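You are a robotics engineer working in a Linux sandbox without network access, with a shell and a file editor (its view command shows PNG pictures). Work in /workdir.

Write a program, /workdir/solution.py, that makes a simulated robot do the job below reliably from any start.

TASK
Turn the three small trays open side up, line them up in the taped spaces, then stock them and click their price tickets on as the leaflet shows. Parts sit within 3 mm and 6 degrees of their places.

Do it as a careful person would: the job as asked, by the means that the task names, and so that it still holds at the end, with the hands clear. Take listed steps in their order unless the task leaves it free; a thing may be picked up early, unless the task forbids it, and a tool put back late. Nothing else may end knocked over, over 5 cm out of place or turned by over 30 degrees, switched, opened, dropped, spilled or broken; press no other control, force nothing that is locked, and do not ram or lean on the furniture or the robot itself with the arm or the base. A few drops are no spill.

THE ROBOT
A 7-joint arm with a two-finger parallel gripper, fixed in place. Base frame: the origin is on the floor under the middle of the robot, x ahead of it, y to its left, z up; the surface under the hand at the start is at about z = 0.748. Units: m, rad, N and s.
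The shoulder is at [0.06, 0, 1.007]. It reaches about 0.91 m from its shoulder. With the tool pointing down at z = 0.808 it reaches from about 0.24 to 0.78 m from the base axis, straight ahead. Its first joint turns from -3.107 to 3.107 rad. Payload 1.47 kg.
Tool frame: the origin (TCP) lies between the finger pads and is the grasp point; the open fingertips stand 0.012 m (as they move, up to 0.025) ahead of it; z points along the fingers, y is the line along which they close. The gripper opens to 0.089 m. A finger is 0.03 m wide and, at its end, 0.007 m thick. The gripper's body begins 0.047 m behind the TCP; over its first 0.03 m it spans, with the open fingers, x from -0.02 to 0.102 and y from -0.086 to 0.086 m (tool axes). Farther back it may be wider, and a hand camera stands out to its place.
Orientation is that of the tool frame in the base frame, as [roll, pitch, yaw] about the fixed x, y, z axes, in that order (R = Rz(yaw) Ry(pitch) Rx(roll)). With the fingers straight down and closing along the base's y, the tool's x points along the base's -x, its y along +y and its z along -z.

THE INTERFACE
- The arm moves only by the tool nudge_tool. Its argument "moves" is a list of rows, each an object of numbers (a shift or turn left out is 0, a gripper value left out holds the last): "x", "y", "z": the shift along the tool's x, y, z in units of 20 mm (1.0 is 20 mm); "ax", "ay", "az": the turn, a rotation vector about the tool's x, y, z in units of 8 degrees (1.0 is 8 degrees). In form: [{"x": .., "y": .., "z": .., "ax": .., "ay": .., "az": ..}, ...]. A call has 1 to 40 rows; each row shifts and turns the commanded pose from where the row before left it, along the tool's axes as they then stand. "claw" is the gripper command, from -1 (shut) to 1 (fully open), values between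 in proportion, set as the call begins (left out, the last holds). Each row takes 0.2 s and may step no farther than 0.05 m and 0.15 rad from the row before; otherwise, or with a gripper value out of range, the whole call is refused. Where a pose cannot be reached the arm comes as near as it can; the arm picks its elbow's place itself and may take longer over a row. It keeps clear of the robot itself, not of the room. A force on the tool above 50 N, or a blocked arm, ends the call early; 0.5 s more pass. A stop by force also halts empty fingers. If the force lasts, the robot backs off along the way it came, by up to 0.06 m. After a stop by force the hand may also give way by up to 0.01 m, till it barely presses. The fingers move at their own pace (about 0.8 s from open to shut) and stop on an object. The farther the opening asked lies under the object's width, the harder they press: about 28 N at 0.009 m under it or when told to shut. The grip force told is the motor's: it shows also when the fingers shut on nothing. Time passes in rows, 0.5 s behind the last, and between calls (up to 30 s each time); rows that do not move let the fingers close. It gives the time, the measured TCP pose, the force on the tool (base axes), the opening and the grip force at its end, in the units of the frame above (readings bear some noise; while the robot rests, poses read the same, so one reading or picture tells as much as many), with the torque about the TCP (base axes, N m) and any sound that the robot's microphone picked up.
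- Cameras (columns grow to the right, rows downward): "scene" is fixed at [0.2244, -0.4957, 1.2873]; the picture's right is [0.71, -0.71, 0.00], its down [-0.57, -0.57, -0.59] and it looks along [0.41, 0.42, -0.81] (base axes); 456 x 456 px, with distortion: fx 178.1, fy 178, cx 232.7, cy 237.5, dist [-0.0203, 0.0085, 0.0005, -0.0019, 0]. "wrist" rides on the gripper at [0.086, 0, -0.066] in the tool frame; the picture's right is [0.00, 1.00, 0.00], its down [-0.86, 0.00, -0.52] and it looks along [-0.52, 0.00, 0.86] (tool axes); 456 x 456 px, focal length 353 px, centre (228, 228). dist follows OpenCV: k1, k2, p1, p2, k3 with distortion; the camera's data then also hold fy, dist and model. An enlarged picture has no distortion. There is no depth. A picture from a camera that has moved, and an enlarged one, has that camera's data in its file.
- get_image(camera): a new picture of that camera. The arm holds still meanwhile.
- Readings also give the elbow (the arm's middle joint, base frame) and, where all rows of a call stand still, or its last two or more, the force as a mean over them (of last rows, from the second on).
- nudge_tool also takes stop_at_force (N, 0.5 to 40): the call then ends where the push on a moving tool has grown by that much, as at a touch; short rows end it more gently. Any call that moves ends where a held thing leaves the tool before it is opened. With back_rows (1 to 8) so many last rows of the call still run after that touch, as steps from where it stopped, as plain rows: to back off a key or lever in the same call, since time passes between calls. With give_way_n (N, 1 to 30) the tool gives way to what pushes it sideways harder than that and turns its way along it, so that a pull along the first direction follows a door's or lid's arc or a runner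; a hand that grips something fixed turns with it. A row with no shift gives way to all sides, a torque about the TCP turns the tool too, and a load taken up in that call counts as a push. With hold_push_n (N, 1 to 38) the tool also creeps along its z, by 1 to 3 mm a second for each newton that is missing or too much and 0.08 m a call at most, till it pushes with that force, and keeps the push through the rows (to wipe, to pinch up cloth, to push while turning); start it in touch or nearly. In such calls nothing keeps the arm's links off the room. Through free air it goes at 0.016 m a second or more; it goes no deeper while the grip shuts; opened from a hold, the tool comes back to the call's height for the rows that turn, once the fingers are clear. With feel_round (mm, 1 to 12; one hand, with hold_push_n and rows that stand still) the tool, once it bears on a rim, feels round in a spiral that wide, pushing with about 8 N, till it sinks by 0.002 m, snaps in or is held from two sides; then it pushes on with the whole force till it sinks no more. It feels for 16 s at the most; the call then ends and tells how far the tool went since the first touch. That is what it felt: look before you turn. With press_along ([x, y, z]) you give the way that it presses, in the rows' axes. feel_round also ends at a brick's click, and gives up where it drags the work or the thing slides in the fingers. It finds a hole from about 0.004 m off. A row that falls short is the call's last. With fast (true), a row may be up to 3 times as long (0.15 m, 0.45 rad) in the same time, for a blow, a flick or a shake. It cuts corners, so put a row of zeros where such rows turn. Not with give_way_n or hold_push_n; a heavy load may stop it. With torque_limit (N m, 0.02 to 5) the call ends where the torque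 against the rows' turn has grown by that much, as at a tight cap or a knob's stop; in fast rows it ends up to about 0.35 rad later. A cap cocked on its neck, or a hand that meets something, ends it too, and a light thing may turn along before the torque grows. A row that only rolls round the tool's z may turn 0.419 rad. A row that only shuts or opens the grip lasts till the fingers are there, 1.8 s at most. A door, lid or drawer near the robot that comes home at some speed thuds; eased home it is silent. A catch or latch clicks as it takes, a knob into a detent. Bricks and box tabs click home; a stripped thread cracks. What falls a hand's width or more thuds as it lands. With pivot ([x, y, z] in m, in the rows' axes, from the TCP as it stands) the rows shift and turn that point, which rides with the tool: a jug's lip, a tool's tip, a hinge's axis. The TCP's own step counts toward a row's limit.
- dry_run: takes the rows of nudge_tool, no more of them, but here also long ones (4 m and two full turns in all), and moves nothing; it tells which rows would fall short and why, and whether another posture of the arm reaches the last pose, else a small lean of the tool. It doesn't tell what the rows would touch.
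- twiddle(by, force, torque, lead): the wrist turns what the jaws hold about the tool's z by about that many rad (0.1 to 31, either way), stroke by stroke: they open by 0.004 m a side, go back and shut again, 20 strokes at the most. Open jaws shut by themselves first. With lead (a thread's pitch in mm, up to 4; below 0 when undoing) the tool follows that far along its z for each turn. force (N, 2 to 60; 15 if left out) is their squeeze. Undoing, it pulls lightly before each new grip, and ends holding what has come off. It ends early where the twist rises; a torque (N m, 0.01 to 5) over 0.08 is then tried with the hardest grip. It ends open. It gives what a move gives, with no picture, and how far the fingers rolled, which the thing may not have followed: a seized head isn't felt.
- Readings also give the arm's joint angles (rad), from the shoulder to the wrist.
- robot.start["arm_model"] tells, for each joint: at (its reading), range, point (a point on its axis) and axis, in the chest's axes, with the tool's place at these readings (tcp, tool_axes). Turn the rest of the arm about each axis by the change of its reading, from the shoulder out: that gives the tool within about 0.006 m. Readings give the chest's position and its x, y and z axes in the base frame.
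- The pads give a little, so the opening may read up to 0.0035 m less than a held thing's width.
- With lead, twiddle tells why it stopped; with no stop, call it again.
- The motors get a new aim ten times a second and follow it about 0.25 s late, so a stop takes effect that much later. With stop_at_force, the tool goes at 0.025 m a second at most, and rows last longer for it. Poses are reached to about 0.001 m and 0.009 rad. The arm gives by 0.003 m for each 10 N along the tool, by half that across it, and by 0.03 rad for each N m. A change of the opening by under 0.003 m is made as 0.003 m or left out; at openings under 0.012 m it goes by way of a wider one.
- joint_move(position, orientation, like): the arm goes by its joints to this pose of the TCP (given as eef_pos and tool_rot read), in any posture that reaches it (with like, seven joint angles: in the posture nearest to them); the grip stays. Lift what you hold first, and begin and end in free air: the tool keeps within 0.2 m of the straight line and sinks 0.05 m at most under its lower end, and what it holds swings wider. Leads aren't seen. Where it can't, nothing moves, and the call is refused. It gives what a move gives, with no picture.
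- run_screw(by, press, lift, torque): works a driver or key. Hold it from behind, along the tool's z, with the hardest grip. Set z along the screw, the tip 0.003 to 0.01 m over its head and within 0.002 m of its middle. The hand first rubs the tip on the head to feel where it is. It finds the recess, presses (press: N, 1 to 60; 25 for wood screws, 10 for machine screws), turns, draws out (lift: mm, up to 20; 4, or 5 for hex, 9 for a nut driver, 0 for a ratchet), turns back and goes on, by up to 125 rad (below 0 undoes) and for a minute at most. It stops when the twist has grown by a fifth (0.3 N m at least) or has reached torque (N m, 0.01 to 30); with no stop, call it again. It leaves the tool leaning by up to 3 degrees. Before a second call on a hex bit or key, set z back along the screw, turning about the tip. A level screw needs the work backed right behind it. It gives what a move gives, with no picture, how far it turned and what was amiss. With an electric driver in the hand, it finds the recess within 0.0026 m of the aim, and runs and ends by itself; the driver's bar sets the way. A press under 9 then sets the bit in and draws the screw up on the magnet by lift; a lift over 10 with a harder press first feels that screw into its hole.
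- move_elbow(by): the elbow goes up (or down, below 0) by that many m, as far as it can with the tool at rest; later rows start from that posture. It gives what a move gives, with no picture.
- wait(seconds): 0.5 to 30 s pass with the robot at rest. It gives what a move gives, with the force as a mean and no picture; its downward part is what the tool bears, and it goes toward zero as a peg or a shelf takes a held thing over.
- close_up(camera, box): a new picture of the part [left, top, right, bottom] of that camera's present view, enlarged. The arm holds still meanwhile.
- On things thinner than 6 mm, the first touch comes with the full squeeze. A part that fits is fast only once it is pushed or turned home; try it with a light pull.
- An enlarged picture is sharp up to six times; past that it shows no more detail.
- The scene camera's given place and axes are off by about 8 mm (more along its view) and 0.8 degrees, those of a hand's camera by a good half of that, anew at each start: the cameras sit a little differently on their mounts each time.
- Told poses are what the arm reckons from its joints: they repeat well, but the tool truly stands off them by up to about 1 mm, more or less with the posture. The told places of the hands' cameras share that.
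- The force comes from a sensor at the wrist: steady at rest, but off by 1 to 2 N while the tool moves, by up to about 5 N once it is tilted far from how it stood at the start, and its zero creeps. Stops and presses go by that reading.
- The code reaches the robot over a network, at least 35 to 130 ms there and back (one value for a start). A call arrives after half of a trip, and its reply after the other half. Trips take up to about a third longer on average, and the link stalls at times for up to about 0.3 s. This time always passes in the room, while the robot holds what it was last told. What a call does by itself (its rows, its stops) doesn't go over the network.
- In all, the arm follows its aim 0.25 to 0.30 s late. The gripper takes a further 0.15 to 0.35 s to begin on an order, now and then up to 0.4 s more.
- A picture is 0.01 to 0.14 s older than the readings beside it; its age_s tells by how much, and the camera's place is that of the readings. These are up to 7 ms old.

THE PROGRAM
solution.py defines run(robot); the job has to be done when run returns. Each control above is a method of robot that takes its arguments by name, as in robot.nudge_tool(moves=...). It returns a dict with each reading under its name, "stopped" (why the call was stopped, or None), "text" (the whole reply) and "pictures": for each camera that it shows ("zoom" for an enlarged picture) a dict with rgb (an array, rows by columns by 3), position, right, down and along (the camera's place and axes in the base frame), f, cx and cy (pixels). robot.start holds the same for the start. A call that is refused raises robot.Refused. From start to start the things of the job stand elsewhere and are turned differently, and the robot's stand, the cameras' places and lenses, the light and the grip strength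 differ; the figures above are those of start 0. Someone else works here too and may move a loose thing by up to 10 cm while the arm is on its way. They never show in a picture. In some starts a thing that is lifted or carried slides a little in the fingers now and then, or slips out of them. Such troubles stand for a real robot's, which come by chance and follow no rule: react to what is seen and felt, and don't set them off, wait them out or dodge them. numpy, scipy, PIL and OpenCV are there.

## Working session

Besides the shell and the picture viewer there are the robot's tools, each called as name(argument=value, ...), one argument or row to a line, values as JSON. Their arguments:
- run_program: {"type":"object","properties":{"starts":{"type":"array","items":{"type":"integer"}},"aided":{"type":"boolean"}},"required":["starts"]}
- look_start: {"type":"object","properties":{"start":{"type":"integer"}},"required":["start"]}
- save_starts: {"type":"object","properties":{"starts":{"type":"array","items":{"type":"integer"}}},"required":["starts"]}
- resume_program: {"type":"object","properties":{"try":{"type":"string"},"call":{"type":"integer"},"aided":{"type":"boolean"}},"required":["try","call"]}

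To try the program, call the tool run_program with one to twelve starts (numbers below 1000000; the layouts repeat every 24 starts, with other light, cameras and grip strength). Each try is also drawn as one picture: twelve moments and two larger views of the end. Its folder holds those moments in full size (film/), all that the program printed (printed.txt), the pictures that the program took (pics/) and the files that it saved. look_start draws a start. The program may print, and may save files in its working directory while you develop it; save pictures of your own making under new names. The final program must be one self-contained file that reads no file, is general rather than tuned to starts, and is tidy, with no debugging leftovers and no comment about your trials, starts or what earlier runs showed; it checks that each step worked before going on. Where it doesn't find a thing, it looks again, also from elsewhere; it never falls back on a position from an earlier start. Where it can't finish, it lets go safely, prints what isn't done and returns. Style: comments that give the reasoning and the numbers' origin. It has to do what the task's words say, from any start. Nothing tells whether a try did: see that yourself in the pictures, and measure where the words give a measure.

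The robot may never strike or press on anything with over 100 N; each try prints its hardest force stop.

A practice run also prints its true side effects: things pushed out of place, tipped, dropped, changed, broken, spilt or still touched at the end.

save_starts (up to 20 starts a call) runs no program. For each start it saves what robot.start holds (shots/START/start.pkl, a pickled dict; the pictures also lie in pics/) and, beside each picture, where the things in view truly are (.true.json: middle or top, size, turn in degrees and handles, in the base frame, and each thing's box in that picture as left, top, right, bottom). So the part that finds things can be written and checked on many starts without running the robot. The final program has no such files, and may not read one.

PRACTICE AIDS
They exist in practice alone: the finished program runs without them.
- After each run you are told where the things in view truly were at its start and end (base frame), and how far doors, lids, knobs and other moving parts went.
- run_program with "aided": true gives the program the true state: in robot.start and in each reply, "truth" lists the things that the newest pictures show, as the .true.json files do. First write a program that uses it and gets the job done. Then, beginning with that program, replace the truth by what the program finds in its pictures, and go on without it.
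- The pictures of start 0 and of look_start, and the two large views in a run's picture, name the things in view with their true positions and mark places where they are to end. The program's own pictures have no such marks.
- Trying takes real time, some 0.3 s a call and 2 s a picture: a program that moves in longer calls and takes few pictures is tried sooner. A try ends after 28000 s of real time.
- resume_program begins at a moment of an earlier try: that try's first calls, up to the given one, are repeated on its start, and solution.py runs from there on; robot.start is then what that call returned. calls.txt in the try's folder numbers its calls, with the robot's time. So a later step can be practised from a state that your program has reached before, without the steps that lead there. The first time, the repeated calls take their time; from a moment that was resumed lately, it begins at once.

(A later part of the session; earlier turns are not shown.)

```bash
cd /workdir && cat src/e_plan.py src/g_cartons.py
```

```text
# ------------------------------------------------------------------------ taking and putting

LIFT = 0.085        # takes a thing from the bench 10 mm over the trays' handles
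# The opening asked lies so far under a thing's width. That presses a soft carton with 15 N; the
# full 28 N would dent it.
SQUEEZE = 0.0065
DOWNWARD = -0.3     # a tool that points less down than this has the wrist on the bench


@dataclass(eq=False)
class Grip:
    """A way to take a thing, with the tool's pose in its body's frame."""
    cost: float
    width: float
    tool: np.ndarray


@dataclass(eq=False)
class Goal:
    """Where a thing is to rest, and its body's frame as the fingers let go."""
    cost: float
    thing: Thing
    body: np.ndarray


@dataclass(eq=False)
class Reach:
    """One end of a move: the hand's way down, its opening, and what the tightness there costs."""
    path: np.ndarray
    opening: float
    cost: float
    postures: np.ndarray = None


@dataclass(eq=False)
class Move:
    cost: float
    thing: Thing
    grip: Grip
    goal: Goal
    take: Reach
    put: Reach


def pinch(cost, width, tip, y, z):
    """The grips, with the camera on either side, that have the fingertips' middle at `tip`."""
    place = tip - z * fingertip(width)
    return [Grip(cost, width, tool_pose(place, side * y, z)) for side in (1, -1)]


def way_down(T, load, others):
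    """From above to a tool pose, in the plane of the pads; at a slant if the load lies under an
    overhang there. None if it can't get out."""
    for slant in (0, 20 * DEG, -20 * DEG):
        up = turn(T[:3, 1] * slant) @ unit(Z - T[2, 1] * T[:3, 1])
        path = between(shifted(T, LIFT * up), T, 6)
        if load.moved(path).spacing(others, 0) > load.moved(T).spacing(others, 0) - 0.003:
            return path
    return None


def reach_for(scene, thing, body, T, width, *but):
    """The way down to a tool pose at a thing whose body's frame is `body`, with the opening that
    leaves the most room; None if there is no room. Gaps under 6 mm cost, but not those to the
    ground, whose height is known to a millimetre."""
    if T[2, 2] > DOWNWARD or not scene.arm.model.in_reach(T):
        return None
    others, own = scene.walls + scene.column + scene.solids(thing, *but), thing.shape.moved(body)
    shut = hand(width).moved(T)
    if shut.spacing(scene.ground) < 0.0005 or PALM.moved(T).spacing(scene.stock()) < 0.003:
        return None
    path, most, rooms = way_down(T, own.moved(inverse(T)), others), shut.spacing(others, 0.006), []
    if path is None or most <= 0:
        return None
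    for side in (0.012, 0.0065, 0.004, 0.0018):
        opening = round(min(width + 2 * side, OPEN), 4)
        swept = hand(opening).moved(path)
        if swept.spacing(scene.ground) > 0.0005:
            rooms.append((min(most, swept.spacing(others + own, 0.006)), opening))
            if rooms[-1][0] == most:
                break
    room, opening = max(rooms, default=(0, 0))
    return Reach(path, opening, (0.006 - room) / 0.002) if room > 0.0005 else None


def with_postures(scene, reach, near):
    postures = scene.postures_along(reach.path, near)
    if postures is None:
        return None
    strain = scene.arm.model.strain(postures[-1], near)
    return replace(reach, postures=postures, cost=reach.cost + strain)


def taking(scene, thing, grip, *but):
    """The hand's way to a grip, with the arm's postures, or None."""
    take = reach_for(scene, thing, thing.body, thing.body @ grip.tool, grip.width, *but)
    return with_postures(scene, take, scene.arm.posture) if take else None


def can_take(scene, grips, *but):
    """Tells of a goal whether the thing could be taken from there by one of the grips."""
    return lambda goal: any(taking(scene, goal.thing, grip, *but) for grip in grips)


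def load_of(thing, grip):
    return thing.shape.moved(inverse(grip.tool))


def plan_move(scene, thing, grips, goals, wanted=lambda goal: True):
    """The cheapest move of a thing by one of the grips to one of the goals, or None. A goal has to
    be `wanted` too, which is asked last because it may take long."""
    grips, goals = (sorted([replace(choice, cost=choice.cost + scene.whim()) for choice in choices],
                           key=lambda choice: choice.cost) for choices in (grips, goals))
    best, others = None, scene.walls + scene.solids(thing)
    ups = np.reshape([goal.body[2, :3] for goal in goals], (-1, 3))

    @lru_cache(maxsize=None)
    def allowed(goal):
        return thing.shape.moved(goal.body).spacing(others, 0) > -0.004 and wanted(goal)

    for grip in [grip for grip in grips if (ups @ grip.tool[:3, 2] < DOWNWARD).any()]:
        if best and grip.cost + goals[0].cost >= best.cost:
            break
        take = taking(scene, thing, grip)
        for goal in goals if take else []:
            cost = grip.cost + take.cost + goal.cost
            if best and cost >= best.cost:
                break
            put = reach_for(scene, thing, goal.body, goal.body @ grip.tool, grip.width)
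            if not put or best and cost + put.cost >= best.cost or not allowed(goal):
                continue
            put = with_postures(scene, put, take.postures[0])
            if not put or best and cost + put.cost >= best.cost:
                continue
            body = hand(grip.width) + load_of(thing, grip)
            if any(scene.routes(take.postures[0], put.postures[0], body, thing, straight=True)):
                best = Move(cost + put.cost, thing, grip, goal, take, put)
    return best


def free_goals(scene, thing, state, lie=np.eye(4)):
    """Goals on the bench behind the plate and beside its ends; `lie` is the frame of a thing that
    is to be askew, on such a spot. The cheapest have much room round them, and are near the
    thing, far from the bench's edges, and 0.55 m from the shoulder, where the hand can lean any
    way."""
    spots = [(x, y) for x in (0.17, 0.205) for y in np.arange(-0.52, 0.53, 0.04)]
    spots += [(x, y) for x in np.arange(-0.11, 0.14, 0.04) for y in (-0.51, 0.51)]
    patch = Solid.of(((-0.04, -0.04, 0), (0.04, 0.04, 0.05)))
    others, goals = scene.walls + scene.solids(thing), []
    for x, y in spots:
        spot = scene.plate @ pose((x, y, -PLATE_THICK))
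        room, place = patch.moved(spot).spacing(others, 0.04), spot[:3, 3]
        if room > 0.015:
            radius = np.linalg.norm((place - scene.arm.model.shoulder)[:2])
            cost = (30 * (0.04 - room) + 3 * apart(spot, thing.frame) + 8 * abs(radius - 0.55)
                    + 15 * max(0, 0.15 - x + BENCH_X[0]) + 15 * max(0, 0.15 + abs(y) - BENCH_Y))
            for degrees in range(0, 360, 30):
                resting = replace(thing, state=state, frame=spot @ spun(Z * degrees * DEG) @ lie,
                                  new="askew" in (state, thing.state))
                goals.append(Goal(cost, resting, resting.body))
    return goals


def holds(arm, width):
    """Whether the fingers are shut on something that wide. The pads give by up to 3.5 mm."""
    return arm.holding and width - 0.0045 < arm.gap < width + 0.003


def take(scene, move):
    """Shuts the fingers on the thing. A last picture on the way shows whether it is still there;
    being at a slant, that picture is true to 3 mm only."""
    arm, thing, path = scene.arm, move.thing, move.take.path
    scene.travel(path[0], move.take.postures[0])
    arm.grip(move.take.opening)
    thing.new = True
    view, others = scene.snap(), scene.obstacles(thing)
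    fit = refine(thing, [view], others, reaches=FINE)
    share, coloured = cover(fit, view, others)
    LOG('hover', fit.quality, share, coloured, (inverse(thing.frame) @ fit.frame)[:2, 3] * 1e3, wrap(yaw_of(fit.frame) - yaw_of(thing.frame)) / DEG); SHOW(scene, view, [fit], 'hover')
    there = fit.quality >= 0.45 and coloured >= 0.25 and near(fit.frame, thing.frame, 0.004, 5)
    if share > 0.3 and not there:
        scene.notice(view)
        raise Trouble(f"the {thing} isn't where it was")
    arm.slide(path[1])
    if arm.slide(path[-1], step=0.004, stop_at_force=5) and apart(arm.tool, path[-1]) > 0.003:
        raise Trouble(f"the fingers met something at the {thing}")
    arm.grip(move.grip.width - SQUEEZE if move.grip.width > 0.02 else 0)
    DBG(scene, 'shut')
    if not holds(arm, move.grip.width):
        raise Trouble(f"the fingers missed the {thing}")
    scene.renew(thing, None)
    scene.taken = thing


def bring(scene, move):
    """Lifts the held thing and carries it over its place."""
    arm = scene.arm
    arm.slide(move.take.path[-2], step=0.005)
    arm.slide(move.take.path[0], step=0.015)
    DBG(scene, 'lifted')
    if holds(arm, move.grip.width):
        scene.travel(move.put.path[0], move.put.postures[0], load_of(move.thing, move.grip))
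    if not holds(arm, move.grip.width):
        raise Trouble(f"the {move.thing} has slipped")


def let_go(scene, move):
    arm = scene.arm
    DBG(scene, 'put')
    arm.grip(move.put.opening)
    scene.renew(None, move.goal.thing)
    scene.taken = None
    arm.slide(move.put.path[-2], step=0.006)
    arm.slide(move.put.path[0], step=0.02)


def put(scene, move):
    """Sets the held thing down. It is let go 0.5 mm over its place: pressing it on would push it
    aside, as the arm gives askew."""
    arm, path = scene.arm, shifted(move.put.path, 0.0005 * Z)
    arm.slide(path[1])
    if arm.slide(path[-2], step=0.005, stop_at_force=5) or (
            arm.slide(path[-1], step=0.002, stop_at_force=3) and apart(arm.tool, path[-1]) > 0.012):
        raise Trouble(f"the {move.thing} " + ("met something" if arm.holding else "has slipped"))
    let_go(scene, move)


def carry(scene, move, finish=put):
    """Makes a move. If it fails with the thing still in the hand, that goes back where it was.
    For a small correction the thing is raised by just 2 mm."""
    arm, start, end = scene.arm, move.take.path[-1], move.put.path[-1]
    LOG('MOVE', move.thing.kind, move.thing.colour, move.thing.state, '->', move.goal.thing.state, 'cost', move.cost, 'grip', move.grip.cost, 'tilt', np.arccos(-move.take.path[-1][2, 2]) / DEG, np.arccos(-move.put.path[-1][2, 2]) / DEG, 'open', move.take.opening * 1e3, move.put.opening * 1e3, 'rooms', move.take.cost, move.put.cost, 'from', apply(inverse(scene.plate), move.thing.place) * 1e3, 'to', apply(inverse(scene.plate), move.goal.thing.place) * 1e3)
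    take(scene, move)
    if finish is put and apart(start, end) < 0.012 and np.linalg.norm(twist(start, end)) < 15 * DEG:
        arm.slide(*shifted(np.array([start, end]), 0.002 * Z), shifted(end, 0.0005 * Z), step=0.002)
        return let_go(scene, move)
    try:
        bring(scene, move)
        finish(scene, move)
        scene.failures = 0
    except Trouble:
        if holds(arm, move.grip.width):
            rise = max(0.005, (move.put.path[0] - arm.tool)[2, 3])
            arm.slide(shifted(arm.tool, rise * Z), step=0.01)
            scene.travel(move.take.path[0], move.take.postures[0], load_of(move.thing, move.grip))
            put(scene, replace(move, goal=Goal(0, move.thing, move.thing.body), put=move.take))
        raise



# --------------------------------------------------------------------------------- the cartons

SLOTS = (0, 1, -1)


def carton_grips(carton, tilts=range(-60, 61, 12), alongs=(0, 0.02, -0.02), quarters=0):
    """Across the carton from above (once it is rolled by so many quarter turns), 20 mm deep, or
    6.5 mm deep, with the thin fingertips alone, where it is tight. The hand may tilt along it."""
    _, width, height = np.array(CARTON[carton.colour])[[0, 2, 1] if quarters % 2 else [0, 1, 2]]
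    rolled, grips = turn(X * quarters * np.pi / 2), []
    for tilt, along, deep in product(tilts, alongs, (True, False)):
        z = turn(Y * tilt * DEG) @ -Z
        # A finger's rib begins 8 mm behind its tip and is 14 mm wide; it has to stay over the top.
        depth = 0.020 if deep else 0.008 * -z[2] - 0.007 * abs(z[0]) - 0.0015
        tip = np.array([along, 0, (height - depth) / 2]) + z * depth / 2 / max(-z[2], 0.5)
        if depth > 0:
            grips += pinch(abs(tilt) / 24 + 100 * abs(along) + 4 * (not deep), width,
                           carton.middle + rolled @ tip, rolled @ Y, rolled @ z)
    return grips


def slot(scene, colour, number):
    """A carton's place in its tray: halfway between where the tray is and where it should be."""
    tray, space = scene.all("tray", colour)[0], scene.space(colour)
    halfway = between(facing(tray.frame, space), space, 3)[1]
    return halfway @ pose((0, number * CARTON_PITCH, TRAY_FLOOR))


def move_toward(scene, carton, place, asides=(0,)):
    """A move that takes a carton to its place, or else to a free spot, from where it can be taken
    from straight above and turned any way. Set down a little aside, it needs a second move."""
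    grips, frames = carton_grips(carton), [place @ pose(aside * Y) for aside in asides]
    goals = [Goal(2.5 * bool(aside), replace(carton, frame=frame), frame)
             for aside, frame in zip(asides, frames)]
    return (plan_move(scene, carton, grips, goals)
            or plan_move(scene, carton, grips, free_goals(scene, carton, "up")))


def carton_at(scene, colour, frame):
    """The carton of that colour that is nearer to this place than to the next, or None."""
    return next((carton for carton in scene.all("carton", colour)
                 if near(carton.frame, frame, CARTON_PITCH / 2 - 0.002, 45)), None)


def fetch_carton(scene, colour, frame):
    """Brings the loose carton that is easiest to take, or gets it nearer to that."""
    def loose():
        placed = [carton_at(scene, colour, slot(scene, colour, number)) for number in SLOTS]
        return [carton for carton in scene.all("carton", colour) if carton not in placed]

    def move_of(carton):
        return move_toward(scene, carton, frame, (0, 0.004, -0.004))

    def effort(carton):
        move = move_of(carton)
        if not move:
            return 100 + scene.whim()
        return move.cost + 10 * (scene.tray_at(move.goal.thing.place) is None)

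    if not scene.search(colour, loose):
        raise Trouble(f"a {colour} carton isn't to be found")
    place = min(loose(), key=effort).place
    scene.look(place, 0.30)
    scene.make_sure([carton for carton in loose() if apart(carton.frame, pose(place)) < 0.04])
    carton = min(loose(), key=lambda carton: apart(carton.frame, pose(place)), default=None)
    if not carton or apart(carton.frame, pose(place)) > 0.04:
        scene.look(place, 0.45)
    elif carton.state == "up":
        advance(scene, carton, move_of(carton))


def stock_tray(scene, colour, allowed=0.0015):
    """Fills the middle place first, and puts a carton right before the next one stands beside it.
    A carton has to be within 3 mm and 6 degrees. The aim is half of that, with all print reading
    the same way; the leaflet doesn't ask for that, so it is given up if it takes too long."""
    for fussy in [True] * 12 + [False] * 8:
        clear_up(scene)
        line_up_tray(scene, colour, allowed + 0.0001)
        scene.make_sure(scene.inside(scene.all("tray", colour)[0]))
        if any(thing.state == "askew" for thing in scene.loose()):
            continue
        frames = [slot(scene, colour, number) for number in SLOTS]
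        places = [(frame, carton_at(scene, colour, frame)) for frame in frames]
        LOG('stock', colour, [((inverse(frame) @ carton.frame)[:2, 3] * 1e3, round(float(wrap(yaw_of(carton.frame) - yaw_of(frame)) / DEG), 1), round(carton.quality, 2)) for frame, carton in places if carton])
        wrong = [(frame, carton) for frame, carton in places
                 if not carton or not near(carton.frame, frame, allowed if fussy else 0.0022, 3)
                 or fussy and not same_way(carton.frame, frame)]
        if not wrong:
            return
        frame, carton = min(wrong, key=lambda place: place[1] is None)
        filled = Thing("carton", colour, "up", frame).solid
        if any(thing.solid.spacing(filled) < 0.002 for thing in scene.loose(carton)):
            make_room(scene, filled, 0.002, carton)
        elif carton:
            place = frame if fussy else facing(frame, carton.frame)
            advance(scene, carton, move_toward(scene, carton, place))
        else:
            fetch_carton(scene, colour, frame)
    raise Trouble(f"the {colour} cartons don't come to their places")
```

```bash
cd /workdir && cat src/h_tickets.py src/c_arm.py
```

```text
# --------------------------------------------------------------------------------- the tickets

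# A lying ticket is taken by its ends and stood up on the bench, then taken by the faces of its
# card and pressed on the studs. Its label is on the +x side of its body.
SKIM = 0.0015       # how near a fingertip's corner comes to the bench
FINGER_HALF = 0.015


def pressing_grips():
    """By the card's faces, with the fingertips on the foot: they can't slip under the push."""
    return pinch(0, CARD, Z * (FOOT_HEIGHT + 0.0008), X, -Z)


def raising_grips():
    """By the ends, from a slant, so that the hand leans the other way once the ticket stands. One
    corner of the fingertips skims the bench before, the other one after."""
    grips = []
    for tilt in (60, 52, 44, 36, 28):
        turned = turn(-Y * (np.pi / 2 + LYING - tilt * DEG))
        z, edge = turned @ -Z, turned @ X * FINGER_HALF
        height = SKIM + edge[2]
        lying_up = LAID[2, :3]
        x = (SKIM - LAID[2, 3] - lying_up @ (edge + height * Z)) / lying_up[0]
        grips += pinch(abs(tilt - 50) / 16, TICKET_LENGTH, np.array([x, 0, height]), Y, z)
    return grips


def standing_grips():
    """By the ends or across the card, low down; the higher ones are for tight places."""
    grips = []
    for tilt, higher in product(np.arange(-60, 61, 15) * DEG, (0, 0.028)):
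        cost, low = abs(tilt) * 2 + 100 * higher, SKIM + FINGER_HALF * abs(np.sin(tilt))
        grips += pinch(cost + 1, TICKET_LENGTH, Z * (low + higher), Y, turn(Y * tilt) @ -Z)
        for y in (0, 0.02, -0.02):
            tip = np.array([0, y, max(FOOT_HEIGHT + low, higher + 0.010)])
            grips += pinch(cost + 50 * abs(y), CARD, tip, X, turn(X * tilt) @ -Z)
    return grips


def lying_grips():
    """By the ends, or else across the foot."""
    grips = []
    for tilt in np.arange(-60, 61, 15) * DEG:
        cost, corner = abs(tilt) * 2, FINGER_HALF * abs(np.sin(tilt))
        z = turn(Y * tilt) @ -Z @ LAID[:3, :3]
        for shift in (0, 0.008, 0.016, 0.024):
            # Unshifted, the fingertips' lower corner goes under the foot.
            tip = (shift - 0.017 - 0.012 * np.sign(tilt) * np.cos(tilt), 0, SKIM + corner)
            grips += pinch(cost + 100 * shift, TICKET_LENGTH, apply(inverse(LAID), tip), Y, z)
        for y, clear in product((0, 0.02, -0.02), (SKIM, 2 * SKIM)):
            tip = np.array([-CARD / 2 - clear - corner, y, FOOT_HEIGHT / 2])
            grips += pinch(cost + 1000 * clear + 50 * abs(y), FOOT_HEIGHT, tip, Z,
                           turn(Z * tilt) @ X)
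    return grips


def standing_goals(scene, ticket):
    """On a free spot. It may be let go leaning: it falls back on its foot from up to 30 degrees."""
    edge = X * FOOT_WIDTH / 2
    return [Goal(goal.cost + lean / 10, goal.thing, goal.body @ about(edge, Y * lean * DEG))
            for goal in free_goals(scene, ticket, "up") for lean in (0, 7, 14)]


def studs(scene, colour):
    """The frame of a ticket that is clicked on, with its label to the shopper."""
    return scene.space(colour) @ flat(STUD_X, 0, 0, np.pi)


def see_ticket(scene, colour):
    """Finds a ticket and examines it, which tells how it lies or which way it faces."""
    def known():
        return max(scene.all("ticket", colour), key=lambda ticket: ticket.quality, default=None)

    if not scene.search(colour, known):
        raise Trouble(f"the {colour} ticket isn't to be found")
    place = known().place
    scene.look(place, 0.28)
    ticket = known() and scene.examine(colour, known().place, known())
    if not ticket or ticket.kind != "ticket":
        scene.look(place, 0.45)
        raise Trouble(f"the {colour} ticket isn't where it was")
    for double in set(scene.all("ticket", colour)) - {ticket}:      # there is only one
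        scene.renew(double, None)
    return ticket


def stand_ticket(scene, ticket):
    """Stands a ticket where it can be taken by its faces. If one move can't do that, it is first
    laid where and how the hand can stand it up."""
    can_press = can_take(scene, pressing_grips(), ticket)
    can_raise = can_take(scene, raising_grips(), ticket)
    plan = partial(plan_move, scene, ticket)
    if ticket.state == "up":
        move = plan(standing_grips(), free_goals(scene, ticket, "up"), can_press)
    else:
        move = (plan(raising_grips(), standing_goals(scene, ticket), can_press)
                or plan(lying_grips(), free_goals(scene, ticket, "lying"), can_raise))
    advance(scene, ticket, move)


def push_on(arm, seat, free):
    """Pushes the held ticket down, 4 N harder with each step, until it snaps (at about 22 N). The
    aim yields to side forces, so the studs' chamfers lead it. Gives whether it is on the studs:
    there it sinks to 1.2 mm over its seat, while on top of them it stays at 7 mm."""
    for _ in range(20):
        push, entered = arm.force - free, (arm.tool - seat)[2, 3] < 0.0035
        LOG('press', (arm.tool - seat)[:3, 3] * 1e3, arm.force, arm.heard)
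        if push[2] > (33 if entered else 10):
            break
        last = arm.heard == "snap"
        arm.slide(shifted(arm.aim, push * (1.2e-4, 1.2e-4, 0) - 0.0015 * Z), pressing=True)
        if last:
            break
    return entered


def feel_seat(arm, seat):
    """The tool's pose with the held ticket on its studs, allowing for how far that has slid down
    in the fingers. Set down 8 mm aside, the ticket touches the studs' tops 7 mm over its seat."""
    aside = seat @ pose(0.008 * X)
    arm.slide(shifted(aside, 0.025 * Z))
    if not arm.slide(shifted(aside, 0.002 * Z), step=0.002, stop_at_force=3) or not arm.holding:
        raise Trouble("the ticket hasn't touched its studs")
    LOG('feel', (arm.tool - seat)[:3, 3] * 1e3, arm.force)
    seat = shifted(seat, Z * ((arm.tool - seat)[2, 3] - 0.007))
    arm.slide(shifted(aside, 0.025 * Z), shifted(seat, 0.045 * Z))
    return seat


def click(scene, move):
    """Presses the held ticket on its studs, and tries it with a pull of 4 to 8 N (it comes off at
    17 N). Its place in the hand is less sure along the card than across."""
    arm = scene.arm
    seat = feel_seat(arm, move.put.path[-1])
    for along, across in ((0, 0), (2, 0), (-2, 0), (0, 2), (0, -2), (4, 0), (-4, 0)):
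        above = shifted(seat @ pose((along / 1000, across / 1000, 0)), (STUD_HEIGHT + 0.003) * Z)
        if arm.slide(above, step=0.005, stop_at_force=6):
            raise Trouble(f"the {move.thing} has slid in the fingers")
        free = arm.force
        arm.slide(shifted(above, -0.005 * Z), step=0.002, stop_at_force=8)
        if push_on(arm, seat, free):
            break
        arm.slide(shifted(arm.tool, 0.004 * Z), pressing=True)
    else:
        raise Trouble(f"the {move.thing} doesn't find its studs")
    seated = arm.tool
    arm.slide(seated, shifted(seated, 0.003 * Z), step=0.005, pressing=True)
    LOG('pull', (seated - seat)[:3, 3] * 1e3, (arm.tool - seated)[:3, 3] * 1e3, arm.force, arm.heard)
    if (arm.tool - seated)[2, 3] > 0.001:
        raise Trouble(f"the {move.thing} hasn't clicked on")
    arm.slide(seated)
    let_go(scene, move)
    scene.clicked.add(move.thing.colour)


def fit_ticket(scene, colour):
    seat = studs(scene, colour)
    for _ in range(10):
        clear_up(scene)
        ticket = see_ticket(scene, colour)
        if ticket.state == "askew":
            continue
        if (colour in scene.clicked and ticket.state == "up" and near(ticket.frame, seat, 0.003, 3)
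                and same_way(ticket.frame, seat)):
            return
        scene.clicked.discard(colour)
        seated = replace(ticket, state="up", frame=seat)
        if any(thing.solid.spacing(seated.solid) < 0.02 for thing in scene.loose(ticket)):
            make_room(scene, seated.solid, 0.02, ticket)
            continue
        goal = Goal(0, seated, seat)
        move = ticket.state == "up" and plan_move(scene, ticket, pressing_grips(), [goal])
        if move:
            carry(scene, move, click)
        else:
            stand_ticket(scene, ticket)
    raise Trouble(f"the {colour} ticket doesn't come on its studs")


# ----------------------------------------------------------------------------------- the arm

class Kinematics:
    """The arm's joints, from the model that the robot tells. A posture is seven joint angles."""
    # Elbow up and wrist unrolled, as the arm stands over the bench; the others vary the wrist.
    SEEDS = np.array([(0, 0.1, 0, 1.6, q5, q6, q7) for q7 in (-2.4, -0.8, 0.8, 2.4)
                      for q5, q6 in ((0, 1.4), (-1.1, 1.0), (1.1, 1.0), (0, -0.4))])

    def __init__(self, start):
        model, self.shoulder = start["arm_model"], np.array(start["chest position"])
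        self.zero = np.array(model["at"])
        self.low, self.high = np.array(model["range"], float).T
        self.low[4], self.high[4] = -2.0, 2.0       # a wrist that flips swings the hand wide
        self.points, self.axes = model["point"] + self.shoulder, unit(np.array(model["axis"]))
        self.tool = pose(model["tcp"] + self.shoulder, np.array(model["tool_axes"]).T)
        self.shoulder = self.points[0]
        self.cross = np.cross(np.eye(3), self.axes[:, None])

    def forward(self, postures):
        """For each posture: the tool's pose, and a point on each joint's axis and its direction."""
        angles = (np.atleast_2d(postures) - self.zero).T[..., None, None]
        steps = np.tile(np.eye(4), angles.shape[:2] + (1, 1))
        steps[..., :3, :3] += (np.sin(angles) * self.cross[:, None]
                               + (1 - np.cos(angles)) * (self.cross @ self.cross)[:, None])
        pivots = self.points[:, None, :, None]
        steps[..., :3, 3:] = pivots - steps[..., :3, :3] @ pivots
        for i in range(1, 7):
            steps[i] = steps[i - 1] @ steps[i]
        points = steps[..., :3, :3] @ pivots + steps[..., :3, 3:]
        axes = steps[..., :3, :3] @ self.axes[:, None, :, None]
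        return steps[6] @ self.tool, points[..., 0].swapaxes(0, 1), axes[..., 0].swapaxes(0, 1)

    def in_reach(self, T):
        """The wrist lies 0.247 behind the TCP and 0.076 to any side. Upper arm and forearm add up
        to 0.649, of which 12 mm are kept back: near full stretch the arm moves badly."""
        x, y, z = apply(inverse(T), self.shoulder)
        return np.hypot(np.hypot(x, y) - 0.076, z + 0.247) < 0.637

    def solve(self, poses, postures):
        """Damped Newton steps from the given postures. Gives postures and which of them arrived."""
        q = np.array(np.atleast_2d(postures), float)
        for _ in range(30):
            tool, points, axes = self.forward(q)
            spin = np.cross(tool[:, :3, :3], poses[..., :3, :3], axis=-2).sum(-1) / 2
            miss = np.c_[poses[..., :3, 3] - tool[:, :3, 3], 0.3 * spin]
            arrived = np.linalg.norm(miss, axis=1) < 3e-4
            arrived &= np.abs(tool - poses).max((1, 2)) < 0.01      # a half turn has no spin either
            if arrived.all():
                break
            J = np.concatenate([np.cross(axes, tool[:, None, :3, 3] - points), 0.3 * axes], 2)
            damped = J.swapaxes(1, 2) @ J + 3e-4 * np.eye(6)
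            step = (J @ np.linalg.solve(damped, miss[..., None]))[..., 0]
            step /= np.maximum(1, 2 * np.abs(step).max(1, keepdims=True))
            q = np.clip(q + step, self.low + 0.04, self.high - 0.04)
        return q, arrived

    def strain(self, q, near):
        """Low for a posture far from the limits, with the elbow up, the wrist little rolled, and
        not far from `near`."""
        room = np.minimum(q - self.low, self.high - q)
        return (4 * (np.maximum(0, 0.5 - room) ** 2).sum() + 0.3 * q[2] ** 2 + 0.1 * q[4] ** 2
                + 0.04 * np.abs(q - near).sum())

    def postures(self, T, near):
        """The postures that reach a pose, best first."""
        if not self.in_reach(T):
            return []
        seeds = self.SEEDS.copy()
        wrist = apply(T, (0, 0, -0.247)) - self.shoulder
        seeds[:, 0] = np.arctan2(wrist[1], wrist[0])
        q, arrived = self.solve(T, seeds)
        kept = []
        for posture in sorted(q[arrived], key=lambda posture: self.strain(posture, near)):
            if all(np.abs(posture - other).max() > 1.0 for other in kept):
                kept.append(posture)
        return kept

    def follow(self, posture, poses):
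        """The postures along a path that starts near `posture`; None where it can't be followed."""
        path = [posture]
        for T in poses:
            q, arrived = self.solve(T, path[-1])
            if not (self.in_reach(T) and arrived[0]) or np.abs(q[0] - path[-1]).max() > 0.6:
                return None
            path.append(q[0])
        return np.array(path[1:])

    def links(self, postures):
        """Cubes along the arm from the elbow to the last joint. Its links are under 0.1 thick,
        and 0.14 along the sixth joint's axis."""
        _, points, axes = self.forward(postures)
        forearm = np.linspace(points[:, 3], 0.15 * points[:, 3] + 0.85 * points[:, 5], 5)
        wrist = [points[:, 5] + side * axes[:, 5] for side in (0.02, -0.02)]
        places = np.array([*forearm, *wrist, points[:, 6]])
        frames = np.tile(np.eye(4), (places.size // 3, 1, 1))
        frames[:, :3, 3] = places.reshape(-1, 3)
        return Solid(frames, np.full((len(frames), 3), 0.05))


class Arm:
    """The robot's controls. `aim` is the commanded pose, from which rows count; `tool` is the
    measured one."""

    def __init__(self, robot):
        self.robot, self.model = robot, Kinematics(robot.start)
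        self.read(robot.start)
        self.aim, self.opening = self.tool, OPEN

    def read(self, reply):
        axes = Rotation.from_euler("xyz", reply["tool_rot"]).as_matrix()
        self.tool = pose(reply["eef_pos"], axes)
        self.posture, self.gap = np.array(reply["joint angles"]), reply["finger_gap"]
        self.force, self.heard = np.array(reply["wrist_force"]), reply.get("heard")
        self.holding = reply["finger_force"] > 5 and self.gap > 0.001
        self.short = "out of reach" in reply["text"]
        return reply["stopped"]

    def call(self, control, **arguments):
        try:
            return self.read(control(**arguments))
        except self.robot.Refused as refusal:
            raise Trouble(f"the robot refused a move: {refusal}") from None

    def rows(self, stops, step, angle):
        """Rows (in units of 20 mm and 8 degrees) along straight lines through the stops, each at
        most `step` long and turning by at most `angle`."""
        rows = []
        for start, stop in zip([self.aim, *stops], stops):
            spin = twist(start, stop)
            count = 1 + int(max(apart(start, stop) / step, np.linalg.norm(spin) / angle))
            for T in between(start, stop, count + 1)[:-1]:
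                shift = (stop - start)[:3, 3] @ T[:3, :3] / 0.02
                values = np.r_[shift, spin / (8 * DEG)] / count
                rows.append(dict(zip(("x", "y", "z", "ax", "ay", "az"), values.tolist())))
        return rows

    def slide(self, *stops, step=0.03, pressing=False, **options):
        """Moves in straight lines, by `step` every 0.2 s. Gives whether a touch that was asked for
        ended the move. While `pressing`, the tool is expected to stay behind its aim."""
        rows = self.rows(stops, step, min(8 * step, 0.13))
        for first in range(0, len(rows), 40):
            stopped = self.call(self.robot.nudge_tool, moves=rows[first:first + 40], **options)
            if stopped or self.short:
                break
        self.aim = self.tool if stopped or self.short else stops[-1]
        if stopped and "stop_at_force" in options:
            return True
        allowed = 0.004 if self.short else np.inf if pressing else 0.008
        if stopped or apart(self.tool, stops[-1]) > allowed:
            raise Trouble(stopped or "the tool hasn't got where it was sent")
        return False

    def swing(self, T, posture):
        """Moves by the joints, through free air. If the robot finds no way, the tool is led along
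        the path that it would take with the joints moving evenly."""
        angles = Rotation.from_matrix(T[:3, :3]).as_euler("xyz")
        try:
            stopped = self.call(self.robot.joint_move, position=T[:3, 3].tolist(),
                                orientation=angles.tolist(), like=posture.tolist())
        except Trouble:
            LOG('REFUSED', self.posture, posture)
            self.slide(*self.model.forward(np.linspace(self.posture, posture, 9)[1:-1])[0], T)
            return
        self.aim = self.tool if stopped else T
        if stopped:
            raise Trouble(stopped)

    def claw(self, opening):
        self.opening = round(opening, 4)
        return float(np.clip(2 * opening / 0.089 - 1, -1, 1))

    def grip(self, opening):
        if round(opening, 4) != self.opening:
            self.call(self.robot.nudge_tool, moves=[{}], claw=self.claw(opening))

    def picture(self):
        return self.robot.get_image(camera="wrist")["pictures"]["wrist"]
```

```bash
cd /workdir && ls runs | tail -40 | tr '\n' ' '; echo; grep -n "Trying\|STEP\|MOVE\|DRAG\|examined" runs/057_start59/log.txt | tail -50 | cut -c1-260; cat dev/x24.py; cat dev/dbg.py; cat dev/build.sh
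```

```text
056_start34 056_start35 057_start36 057_start37 057_start38 057_start39 057_start40 057_start41 057_start42 057_start43 057_start50 057_start52 057_start59 057_start61 058_start42 059_start42 060_start42 061_start42 062_start100 062_start101 062_start103 062_start104 062_start107 062_start109 062_start112 062_start113 062_start114 062_start115 062_start96 062_start99 063_start120 063_start123 063_start124 063_start125 063_start127 063_start131 063_start136 063_start137 063_start138 063_start139 
139:[445 t683 cpu50] MOVE carton yellow askew -> askew cost 2.52 grip 1.3 tilt 60.22 60.0 open 79.0 68.0 rooms 0.39 0.39 from [158.3 -26.1  30.7] to [197.5  -0.   31.5]
146:[486 t745 cpu51] examined yellow carton askew 0.99 [197.1  -2.3  30.6] z [-1.  0. -0.] x [ 0. -0. -1.]
147:[486 t745 cpu51] MOVE carton yellow askew -> up cost 5.48 grip 4.88 tilt 45.26 45.0 open 64.0 64.0 rooms 0.09 0.27 from [197.1  -2.3  30.6] to [170.  -0. -16.]
154:[514 t786 cpu52] examined yellow carton up 0.99 [169.6  -0.1 -16. ] z [0. 0. 1.] x [-0. -1.  0.]
157:[518 t791 cpu53] MOVE carton yellow up -> up cost 2.32 grip 0.0 tilt 0.0 0.0 open 64.0 43.6 rooms 0.1 2.22 from [170.2   0.2 -16. ] to [ 0.1 57.5  3. ]
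164:[545 t832 cpu55] MOVE carton yellow up -> up cost 2.53 grip 0.0 tilt 0.0 0.0 open 64.0 43.6 rooms 0.13 2.4 from [ 186.7 -197.5  -16. ] to [  0.4 -58.4   3. ]
171:[567 t867 cpu55] STEP stock the blue cartons
174:[571 t871 cpu56] MOVE carton blue up -> up cost 0.28 grip 0.0 tilt 0.0 0.0 open 64.0 64.0 rooms 0.12 0.17 from [245.6 256.2 -16. ] to [   0.6 -238.2    3. ]
181:[601 t914 cpu57] MOVE carton blue up -> up cost 3.47 grip 1.0 tilt 24.0 24.0 open 64.0 43.6 rooms 0.17 2.3 from [218.5 460.3 -16. ] to [   0.2 -180.2    3. ]
188:[634 t963 cpu58] MOVE carton blue up -> up cost 4.8 grip 0.0 tilt 0.0 0.0 open 43.6 43.6 rooms 2.68 2.12 from [   0.8 -182.     3. ] to [   0.1 -180.4    3. ]
199:[704 t1061 cpu66] examined blue carton up 0.98 [274.5 341.8 -16. ] z [0. 0. 1.] x [ 0.9 -0.4  0. ]
200:[707 t1066 cpu67] MOVE carton blue up -> up cost 6.1 grip 1.0 tilt 24.0 24.0 open 64.0 43.6 rooms 0.11 2.5 from [274.5 341.9 -16. ] to [   0.3 -300.3    3. ]
207:[740 t1111 cpu69] MOVE carton blue up -> up cost 7.47 grip 4.0 tilt 0.0 0.0 open 53.0 53.0 rooms 1.46 2.01 from [  -0.7 -300.4    3. ] to [   0.2 -296.1    3. ]
213:[753 t1132 cpu70] MOVE carton blue up -> up cost 5.35 grip 0.0 tilt 0.0 0.0 open 43.6 43.6 rooms 2.65 2.7 from [   0.1 -239.8    3. ] to [   0.3 -238.3    3. ]
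219:[766 t1152 cpu70] STEP click the green ticket on
221:[776 t1165 cpu71] examined green ticket lying 1.0 [  -8.7 -494.1  -16. ] z [ 0.4  0.9 -0.2] x [-0.1 -0.2 -1. ]
222:[776 t1165 cpu71] MOVE ticket green lying -> up cost 3.68 grip 0.38 tilt 44.0 57.31 open 88.7 88.7 rooms 0.37 0.38 from [  -8.7 -494.1  -16. ] to [-110. -510.  -16.]
228:[809 t1212 cpu72] examined green ticket up 1.0 [-110.  -510.5  -16. ] z [0. 0. 1.] x [1. 0. 0.]
229:[809 t1212 cpu72] MOVE ticket green up -> up cost 2.42 grip 0.0 tilt 0.0 0.0 open 28.0 28.0 rooms 1.21 1.21 from [-110.  -510.5  -16. ] to [-125.  238.    0.]
234:[829 t1240 cpu72] PRINT Trying to click the green ticket on: injected drop.
235:[831 t1244 cpu72] STEP click the green ticket on
237:[843 t1260 cpu73] examined green ticket up 0.95 [-113.3 -135.3    0. ] z [0. 0. 1.] x [-0.  1.  0.]
239:[852 t1268 cpu74] examined green ticket up 0.96 [-113.3 -135.3    0. ] z [0. 0. 1.] x [-0.  1.  0.]
240:[852 t1268 cpu74] MOVE ticket green up -> up cost 2.91 grip 0.14 tilt 0.0 0.0 open 28.0 28.0 rooms 1.24 1.1 from [-113.3 -135.3    0. ] to [-125.  238.    0.]
245:[869 t1293 cpu74] PRINT Trying to click the green ticket on: injected drop.
246:[871 t1297 cpu74] STEP click the green ticket on
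251:[910 t1356 cpu83] examined green ticket askew 0.95 [-163.5  145.3   -4.1] z [-0.9 -0.  -0.4] x [-0.4 -0.   0.9]
252:[910 t1356 cpu83] MOVE ticket green askew -> up cost 2.66 grip 0.27 tilt 71.11 40.0 open 88.7 88.7 rooms 0.89 0.34 from [-163.5  145.3   -4.1] to [170.  40. -16.]
254:[915 t1373 cpu84] PRINT Trying to click the green ticket on: the tool hasn't got where it was sent.
255:[917 t1375 cpu84] STEP click the green ticket on
256:[917 t1375 cpu85] MOVE ticket green askew -> up cost 2.32 grip 0.12 tilt 71.11 40.0 open 88.7 88.7 rooms 0.64 0.35 from [-163.5  145.3   -4.1] to [170. 120. -16.]
258:[919 t1377 cpu85] PRINT Trying to click the green ticket on: the tool hasn't got where it was sent.
259:[921 t1379 cpu85] STEP click the green ticket on
260:[921 t1379 cpu85] MOVE ticket green askew -> up cost 2.48 grip 0.07 tilt 71.11 40.0 open 88.7 88.7 rooms 0.58 0.56 from [-163.5  145.3   -4.1] to [170.  40. -16.]
262:[924 t1387 cpu85] PRINT Trying to click the green ticket on: the tool hasn't got where it was sent.
263:[926 t1389 cpu85] STEP click the green ticket on
264:[926 t1389 cpu86] MOVE ticket green askew -> up cost 3.25 grip 0.88 tilt 71.11 40.0 open 88.7 88.7 rooms 0.58 0.36 from [-163.5  145.3   -4.1] to [170. 200. -16.]
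266:[929 t1396 cpu86] PRINT Trying to click the green ticket on: the tool hasn't got where it was sent.
267:[931 t1399 cpu86] STEP click the green ticket on
268:[931 t1399 cpu86] MOVE ticket green askew -> up cost 3.35 grip 1.23 tilt 71.11 40.0 open 88.7 88.7 rooms 0.58 0.35 from [-163.5  145.3   -4.1] to [170.  80. -16.]
270:[934 t1406 cpu86] PRINT Trying to click the green ticket on: the tool hasn't got where it was sent.
271:[936 t1408 cpu86] STEP click the green ticket on
272:[936 t1408 cpu88] MOVE ticket green askew -> up cost 3.5 grip 0.86 tilt 71.11 40.0 open 88.7 88.7 rooms 0.64 0.44 from [-163.5  145.3   -4.1] to [170.  -0. -16.]
274:[938 t1410 cpu88] PRINT Trying to click the green ticket on: the tool hasn't got where it was sent.
275:[940 t1412 cpu88] STEP click the green ticket on
276:[940 t1412 cpu88] MOVE ticket green askew -> up cost 4.12 grip 1.63 tilt 71.11 40.0 open 88.7 88.7 rooms 0.6 0.55 from [-163.5  145.3   -4.1] to [170. 160. -16.]
278:[943 t1416 cpu89] PRINT Trying to click the green ticket on: the tool hasn't got where it was sent.
279:[945 t1420 cpu89] STEP click the green ticket on
280:[945 t1420 cpu89] MOVE ticket green askew -> up cost 2.61 grip 0.13 tilt 71.11 40.0 open 88.7 88.7 rooms 0.66 0.45 from [-163.5  145.3   -4.1] to [170. -40. -16.]
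283:[949 t1424 cpu89] PRINT Trying to click the green ticket on: the tool hasn't got where it was sent.
# test harness: lets things fall on the way
_travel=Scene.travel
DROPS={'n':0}
def travel(self,T,posture,load=None):
    a=self.arm
    if 'rng' not in DROPS: DROPS['rng']=np.random.default_rng(int(abs(a.robot.start['joint angles'][0])*1e4+abs(a.robot.start['pictures']['wrist']['rgb'].sum())%1000)+SEED)
    rng=DROPS['rng']
    if STATE.get('t',0)>3000: raise SystemExit
    if load and self.taken:
        kind=self.taken.kind; goal=apply(inverse(self.plate),T[:3,3])
        if goal[0]<0.09 and abs(goal[1])<0.4 and DROPS.get(kind,0)<3 and rng.random()<(0.2 if kind=='carton' else 0.6):
            stops=next(self.routes(a.posture,posture,hand(round(a.gap,3))+load,straight=True),None)
            if stops is not None:
                qs=np.vstack([np.linspace(p,q,5)[1:] for p,q in zip([a.posture]+stops,stops)]); poses=a.model.forward(qs)[0]
                x=apply(inverse(self.plate),poses[:,:3,3])[:,0]; ok=np.nonzero(x<0.15)[0]
                i=rng.choice(ok); way=list(poses[3:i:4])+[poses[i]]
                if True:
                    _travel(self,poses[i],qs[i],load); DROPS[kind]=DROPS.get(kind,0)+1
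                    LOG('INJECT',str(self.taken),apply(inverse(self.plate),a.tool[:3,3])*1e3)
                    a.grip(min(OPEN,a.gap+0.02)); raise Trouble('injected drop')
    return _travel(self,T,posture,load)
Scene.travel=travel
_run2=run
def run(robot):
    try: _run2(robot)
    except SystemExit: print('time is up')
SEED=2
# development only
import pickle, time, sys, traceback
np.set_printoptions(precision=1, suppress=True, linewidth=200)
T0=time.process_time()
STATE={}
LOGF=open('log.txt','w')
TRACE=open('trace.txt','w')
_print=print
def print(*a,**k):
    _print(*a,**k)
    if 'file' not in k: LOG('PRINT',*a)
def LOG(*a):
    print(f'[{STATE.get("n",0)} t{STATE.get("t",0):.0f} cpu{time.process_time()-T0:.0f}]',*[round(float(x),2) if isinstance(x,(float,np.floating)) else x for x in a],flush=True,file=LOGF)
SHOTS=False
def DBG(scene,tag,half=50):
    a=scene.arm
    LOG(tag,'tool',a.tool[:3,3]*1e3,'err',(a.tool-a.aim)[:3,3]*1e3,'F',a.force,'gap',a.gap*1e3)
    if SHOTS:
        p=SCENECAM; d=a.tool[:3,3]-p['position']; u=p['cx']+p['f']*(d@p['right'])/(d@p['along']); v=p['cy']+p['f']*(d@p['down'])/(d@p['along'])
        u=int(np.clip(u,half,456-half)); v=int(np.clip(v,half,456-half))
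        z=a.robot.close_up(camera='scene',box=[u-half,v-half,u+half,v+half])['pictures']['zoom']
        cv2.imwrite(f'd{STATE["n"]:04d}_{tag}.jpg',z['rgb'][...,::-1])
SCENECAM={}
class Spy:
    def __init__(s,r):
        s.r=r; s.start=r.start; s.Refused=r.Refused
        if 'scene' in r.start.get('pictures',{}): SCENECAM.update({k:np.array(v) for k,v in r.start['pictures']['scene'].items() if k in ('position','right','down','along','f','cx','cy')})
    def __getattr__(s,name):
        f=getattr(s.r,name)
        def g(**k):
            STATE['n']=STATE.get('n',0)+1
            r=f(**k); STATE['t']=r.get('time_s',STATE.get('t',0))
            if 'eef_pos' in r and name not in ('get_image','close_up','dry_run'): TRACE.write(f"{STATE['n']} t{STATE['t']:.1f} {name[:5]} {np.array(r['eef_pos'])*1e3} F{np.array(r['wrist_force'])} gap {r['finger_gap']*1e3:.1f} {r['finger_force']} q{np.array(r['joint angles'])} {len(k.get('moves',[]))} {(r.get('stopped') or '')[:60]}\n"); TRACE.flush()
            if name=='dry_run' and 'every row' not in r['text']: LOG('DRY',r['text'][:300])
            if r.get('stopped') and 'as much as was asked' not in r['stopped']: LOG('STOPPED',name,r['stopped'][:160])
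            snd=[k for k in r if 'sound' in k or 'heard' in k]
            if snd: LOG('SOUND',[r[k] for k in snd])
            return r
        return g
def overlay(v,things,k=2):
    im=cv2.resize(np.clip(v.rgb*(0.6+0.4*v.clear[...,None]),0,255).astype('u1'),None,fx=k,fy=k,interpolation=cv2.INTER_CUBIC)
    for t in things:
        u=v.project(t.place)
        if (t.place-v.eye)@v.frame[:3,2]<0.05 or np.abs(u-228).max()>330: continue
        for w in v.project(t.outline(v)[0])*k: cv2.circle(im,(int(w[0]),int(w[1])),1,(255,0,0),-1)
        u=u*k; cv2.putText(im,f'{t.kind[:2]}{t.state[0]}{t.quality:.2f}',(int(u[0])-25,int(u[1])),0,.5,(255,0,255),2)
        if t.state=='lying': cv2.line(im,tuple(map(int,u)),tuple(map(int,v.project(t.place+0.03*t.frame[:3,0])*k)),(0,0,0),2)
    return im
_notice=Scene.notice
def notice(self,view):
    before=pickle.dumps([(t.kind,t.colour,t.state,t.frame,t.quality) for t in self.things])
    _notice(self,view)
    cv2.imwrite(f'n{STATE["n"]:04d}.jpg',overlay(view,self.things)[...,::-1],[cv2.IMWRITE_JPEG_QUALITY,80])
    pickle.dump(dict(before=before,things=pack(self.things),plate=self.plate,leaflet=self.leaflet,gain=self.gain,mount=self.mount,tool=self.arm.tool,gap=self.arm.gap,q=self.arm.posture),open(f'n{STATE["n"]:04d}.pkl','wb'))
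Scene.notice=notice
def restore(robot,d):
    scene=Scene(Arm(Spy(robot))); scene.plate,scene.leaflet,scene.gain,scene.mount=d['plate'],d['leaflet'],d['gain'],d['mount']
    scene.surveyed=True; scene.furnish(scene.plate); scene.things=[Thing(*t) for t in d['things']]
    return scene
def SHOW(scene,view,things,tag):
    if isinstance(view,list):
        ims=[]
        for v in view:
            u,w=np.clip(v.project(apply(things[0].body,things[0].middle)),100,356).astype(int)*2; ims.append(overlay(v,things)[w-200:w+200,u-200:u+200])
        im=np.hstack(ims)
    else: im=overlay(view,things)
    cv2.imwrite(f's{STATE["n"]:04d}_{tag}.jpg',im[...,::-1],[cv2.IMWRITE_JPEG_QUALITY,85])
def KEEP(scene,views,colour,place,guess):
    if len(views)>3:
        pickle.dump(dict(views=[dict(rgb=np.uint8(np.clip(v.rgb/scene.gain+.5,0,255)),position=v.told[:3,3],right=v.told[:3,0],down=v.told[:3,1],along=v.told[:3,2],f=v.focal,cx=v.centre[0],cy=v.centre[1],screen=(v.screen.frames,v.screen.halves)) for v in views],colour=colour,place=place,guess=guess and pack([guess])[0],
         things=pack(scene.things),plate=scene.plate,leaflet=scene.leaflet,gain=scene.gain,mount=scene.mount,tool=scene.arm.tool,q=scene.arm.posture),open(f'e{STATE["n"]:04d}.pkl','wb'))
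def pack(T): return [(t.kind,t.colour,t.state,t.frame,t.quality,t.new) for t in T]
_run=run
def run(robot): _run(Spy(robot))
def go_on(robot,d,first,clicked=()):
    scene=restore(robot,d); scene.clicked=set(clicked); left=steps(scene)
    while not left[0][0].startswith(first): left.pop(0)
    while left and attempt(scene,*left[0]): left.pop(0)
    print('LEFT',[w for w,_ in left])
#!/bin/bash
# usage: build.sh [experiment.py]
cd /workdir; cat src/*.py dev/dbg.py $@ > solution.py; python -c "import ast;ast.parse(open('solution.py').read())"
```

```bash
cd /workdir && cat dev/lib.py; sed -n 1,200p src/b_vision.py | grep -n "class Thing" ; grep -n "^def \|^class " src/b_vision.py
```

```text
import glob,pickle,time,sys
for f in sorted(glob.glob('/workdir/src/*.py')): exec(compile(open(f).read(),f,'exec'))
np.set_printoptions(precision=2,suppress=True,linewidth=200)
CAL=pickle.load(open('/workdir/data/cal.pkl','rb'))
def loadv(s,t='t',cal=True):
    log,st=pickle.load(open(f'/workdir/data/{t}{s}.pkl','rb')); x,g=CAL[s]; V=[]
    if not cal: g=white_balance(log[1:4])
    for p in log: V.append(View(p,fingers(OPEN).moved(pose(p['p'],p['R'])),g,x[:6]*cal))
    return V,flat(x[6],x[7],x[9],x[8]),st
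def overlay(v,things,k=2):
    im=cv2.resize(np.clip(v.rgb*(0.5+0.5*v.clear[...,None]),0,255).astype('u1'),None,fx=k,fy=k,interpolation=cv2.INTER_CUBIC)
    for t in things:
        if v.pixel(t.place)<=0.05/v.focal: continue
        for u in v.project(t.outline(v)[0])*k: cv2.circle(im,(int(u[0]),int(u[1])),1,(255,0,0),-1)
        u=v.project(t.place)*k; cv2.putText(im,f'{t.kind[0]}{t.state[0]}{t.quality:.2f}',(int(u[0])-25,int(u[1])),0,.5,(255,0,255),2)
        if t.state=='lying': cv2.line(im,tuple(map(int,u)),tuple(map(int,v.project(t.place+0.03*t.frame[:3,0])*k)),(0,0,0),2)
    return im
def show(ims,cols,f='/workdir/tmp/a.png'):
    ims=list(ims)
    while len(ims)%cols: ims.append(ims[0]*0)
    cv2.imwrite(f,np.vstack([np.hstack(ims[i:i+cols]) for i in range(0,len(ims),cols)])[...,::-1])

class FakeRobot:
    class Refused(Exception): pass
    def __init__(s,st): s.start=st
def offline(s):
    V,pl,st=loadv(s); p2,m,L=pickle.load(open('/workdir/data/cal2.pkl','rb'))[s]
    sc=Scene(Arm(FakeRobot(st))); sc.plate=p2; sc.leaflet=L; sc.mount=m; sc.furnish(p2)
    for v in V: v.remount(m)
    return sc,V
def pack(T): return [(t.kind,t.colour,t.state,t.frame,t.quality) for t in T]
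def loaded(s):
    sc,V=offline(s); sc.things=[Thing(*t) for t in pickle.load(open('/workdir/data/things.pkl','rb'))[s]]; return sc
import json,os

def runscene(pk):
    d=pickle.load(open(pk,'rb')); st=pickle.load(open('/workdir/shots/0/start.pkl','rb'))
    sc=Scene(Arm(FakeRobot(st))); sc.plate,sc.leaflet,sc.gain,sc.mount=d['plate'],d['leaflet'],d['gain'],d['mount']
    sc.furnish(sc.plate); sc.things=[Thing(*t) for t in d['things']]; sc.d=d; sc.arm.tool=sc.arm.aim=d['tool']; sc.arm.posture=d['q']; return sc
def runview(sc,png,gap=OPEN):
    j=json.load(open(png[:-4]+'.json')); p={k:np.array(j[k]) for k in ('position','right','down','along','f','cx','cy')}; p['rgb']=cv2.imread(png)[...,::-1]
    up=-p['down']; z=np.cos(CAMERA_TILT)*p['along']+np.sin(CAMERA_TILT)*up; T=tool_pose(p['position'],p['right'],z)@pose(-CAMERA)
    return View(p,fingers(gap).moved(T),sc.gain,sc.mount)
import glob,json
def picof(pk):
    """the wrist picture that belongs to a notice pickle"""
    d=pickle.load(open(pk,'rb')); eye=apply(d['tool'],CAMERA); run=os.path.dirname(pk); n=int(pk[-8:-4])
    fs=sorted(glob.glob(run+'/pics/*_wrist.json'),key=lambda f:int(os.path.basename(f).split('_')[0]))[1:]
    ns=[int(l.split()[0]) for l in open(run+'/calls.txt') if 'get_image' in l][-len(fs):]
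    c=[(np.linalg.norm(np.array(json.load(open(f))['position'])-eye),f,k) for f,k in zip(fs,ns)]
    c=[(abs(k-n),f) for e,f,k in c if e<min(x[0] for x in c)+1e-3]
    return min(c)[1][:-5]+'.png'
def LOG(*a): pass
def SHOW(*a): pass
def KEEP(*a): pass
def DBG(*a): pass
161:class Thing:
3:def sample(image, uv):
9:def ramp(value, low, high):
13:def mean_of(values, axis=0):
18:def slope(values, blur=4):
23:def disc(radius):
27:class View:
129:def tray_hull():
142:def tray_walls():
161:class Thing:
241:def edges_of(thing, view, reach, others):
268:def refine(thing, views, others=Solid(), reaches=ROUGH, level=True):
297:def match(thing, view, evidence, reach, hollow=False):
327:def cover(thing, view, others):
340:def identify(colour, place, reach, view, evidence, others):
353:def explains(thing, patch, view, others):
361:def sight_lines(view, points, colour, known, others):
371:def thickest(views, place, reach, *sought):
384:def fan(view, point, *sought):
394:def tumble(thing, lines, others, rng):
428:def quarter_turns(carton, views, others):
447:def print_side(carton, view):
459:def label_side(ticket, view):
469:def oriented(thing, views):
477:def find_tray(views, place, reach):
509:def white_balance(pictures):
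517:def find_plate(views):
542:def tape_points():
553:def finger_edges(views, tool):
569:def tape_lines(view, plate, reach):
588:def calibrate(views, plate, tool):
618:def find_leaflet(views, plate):
```

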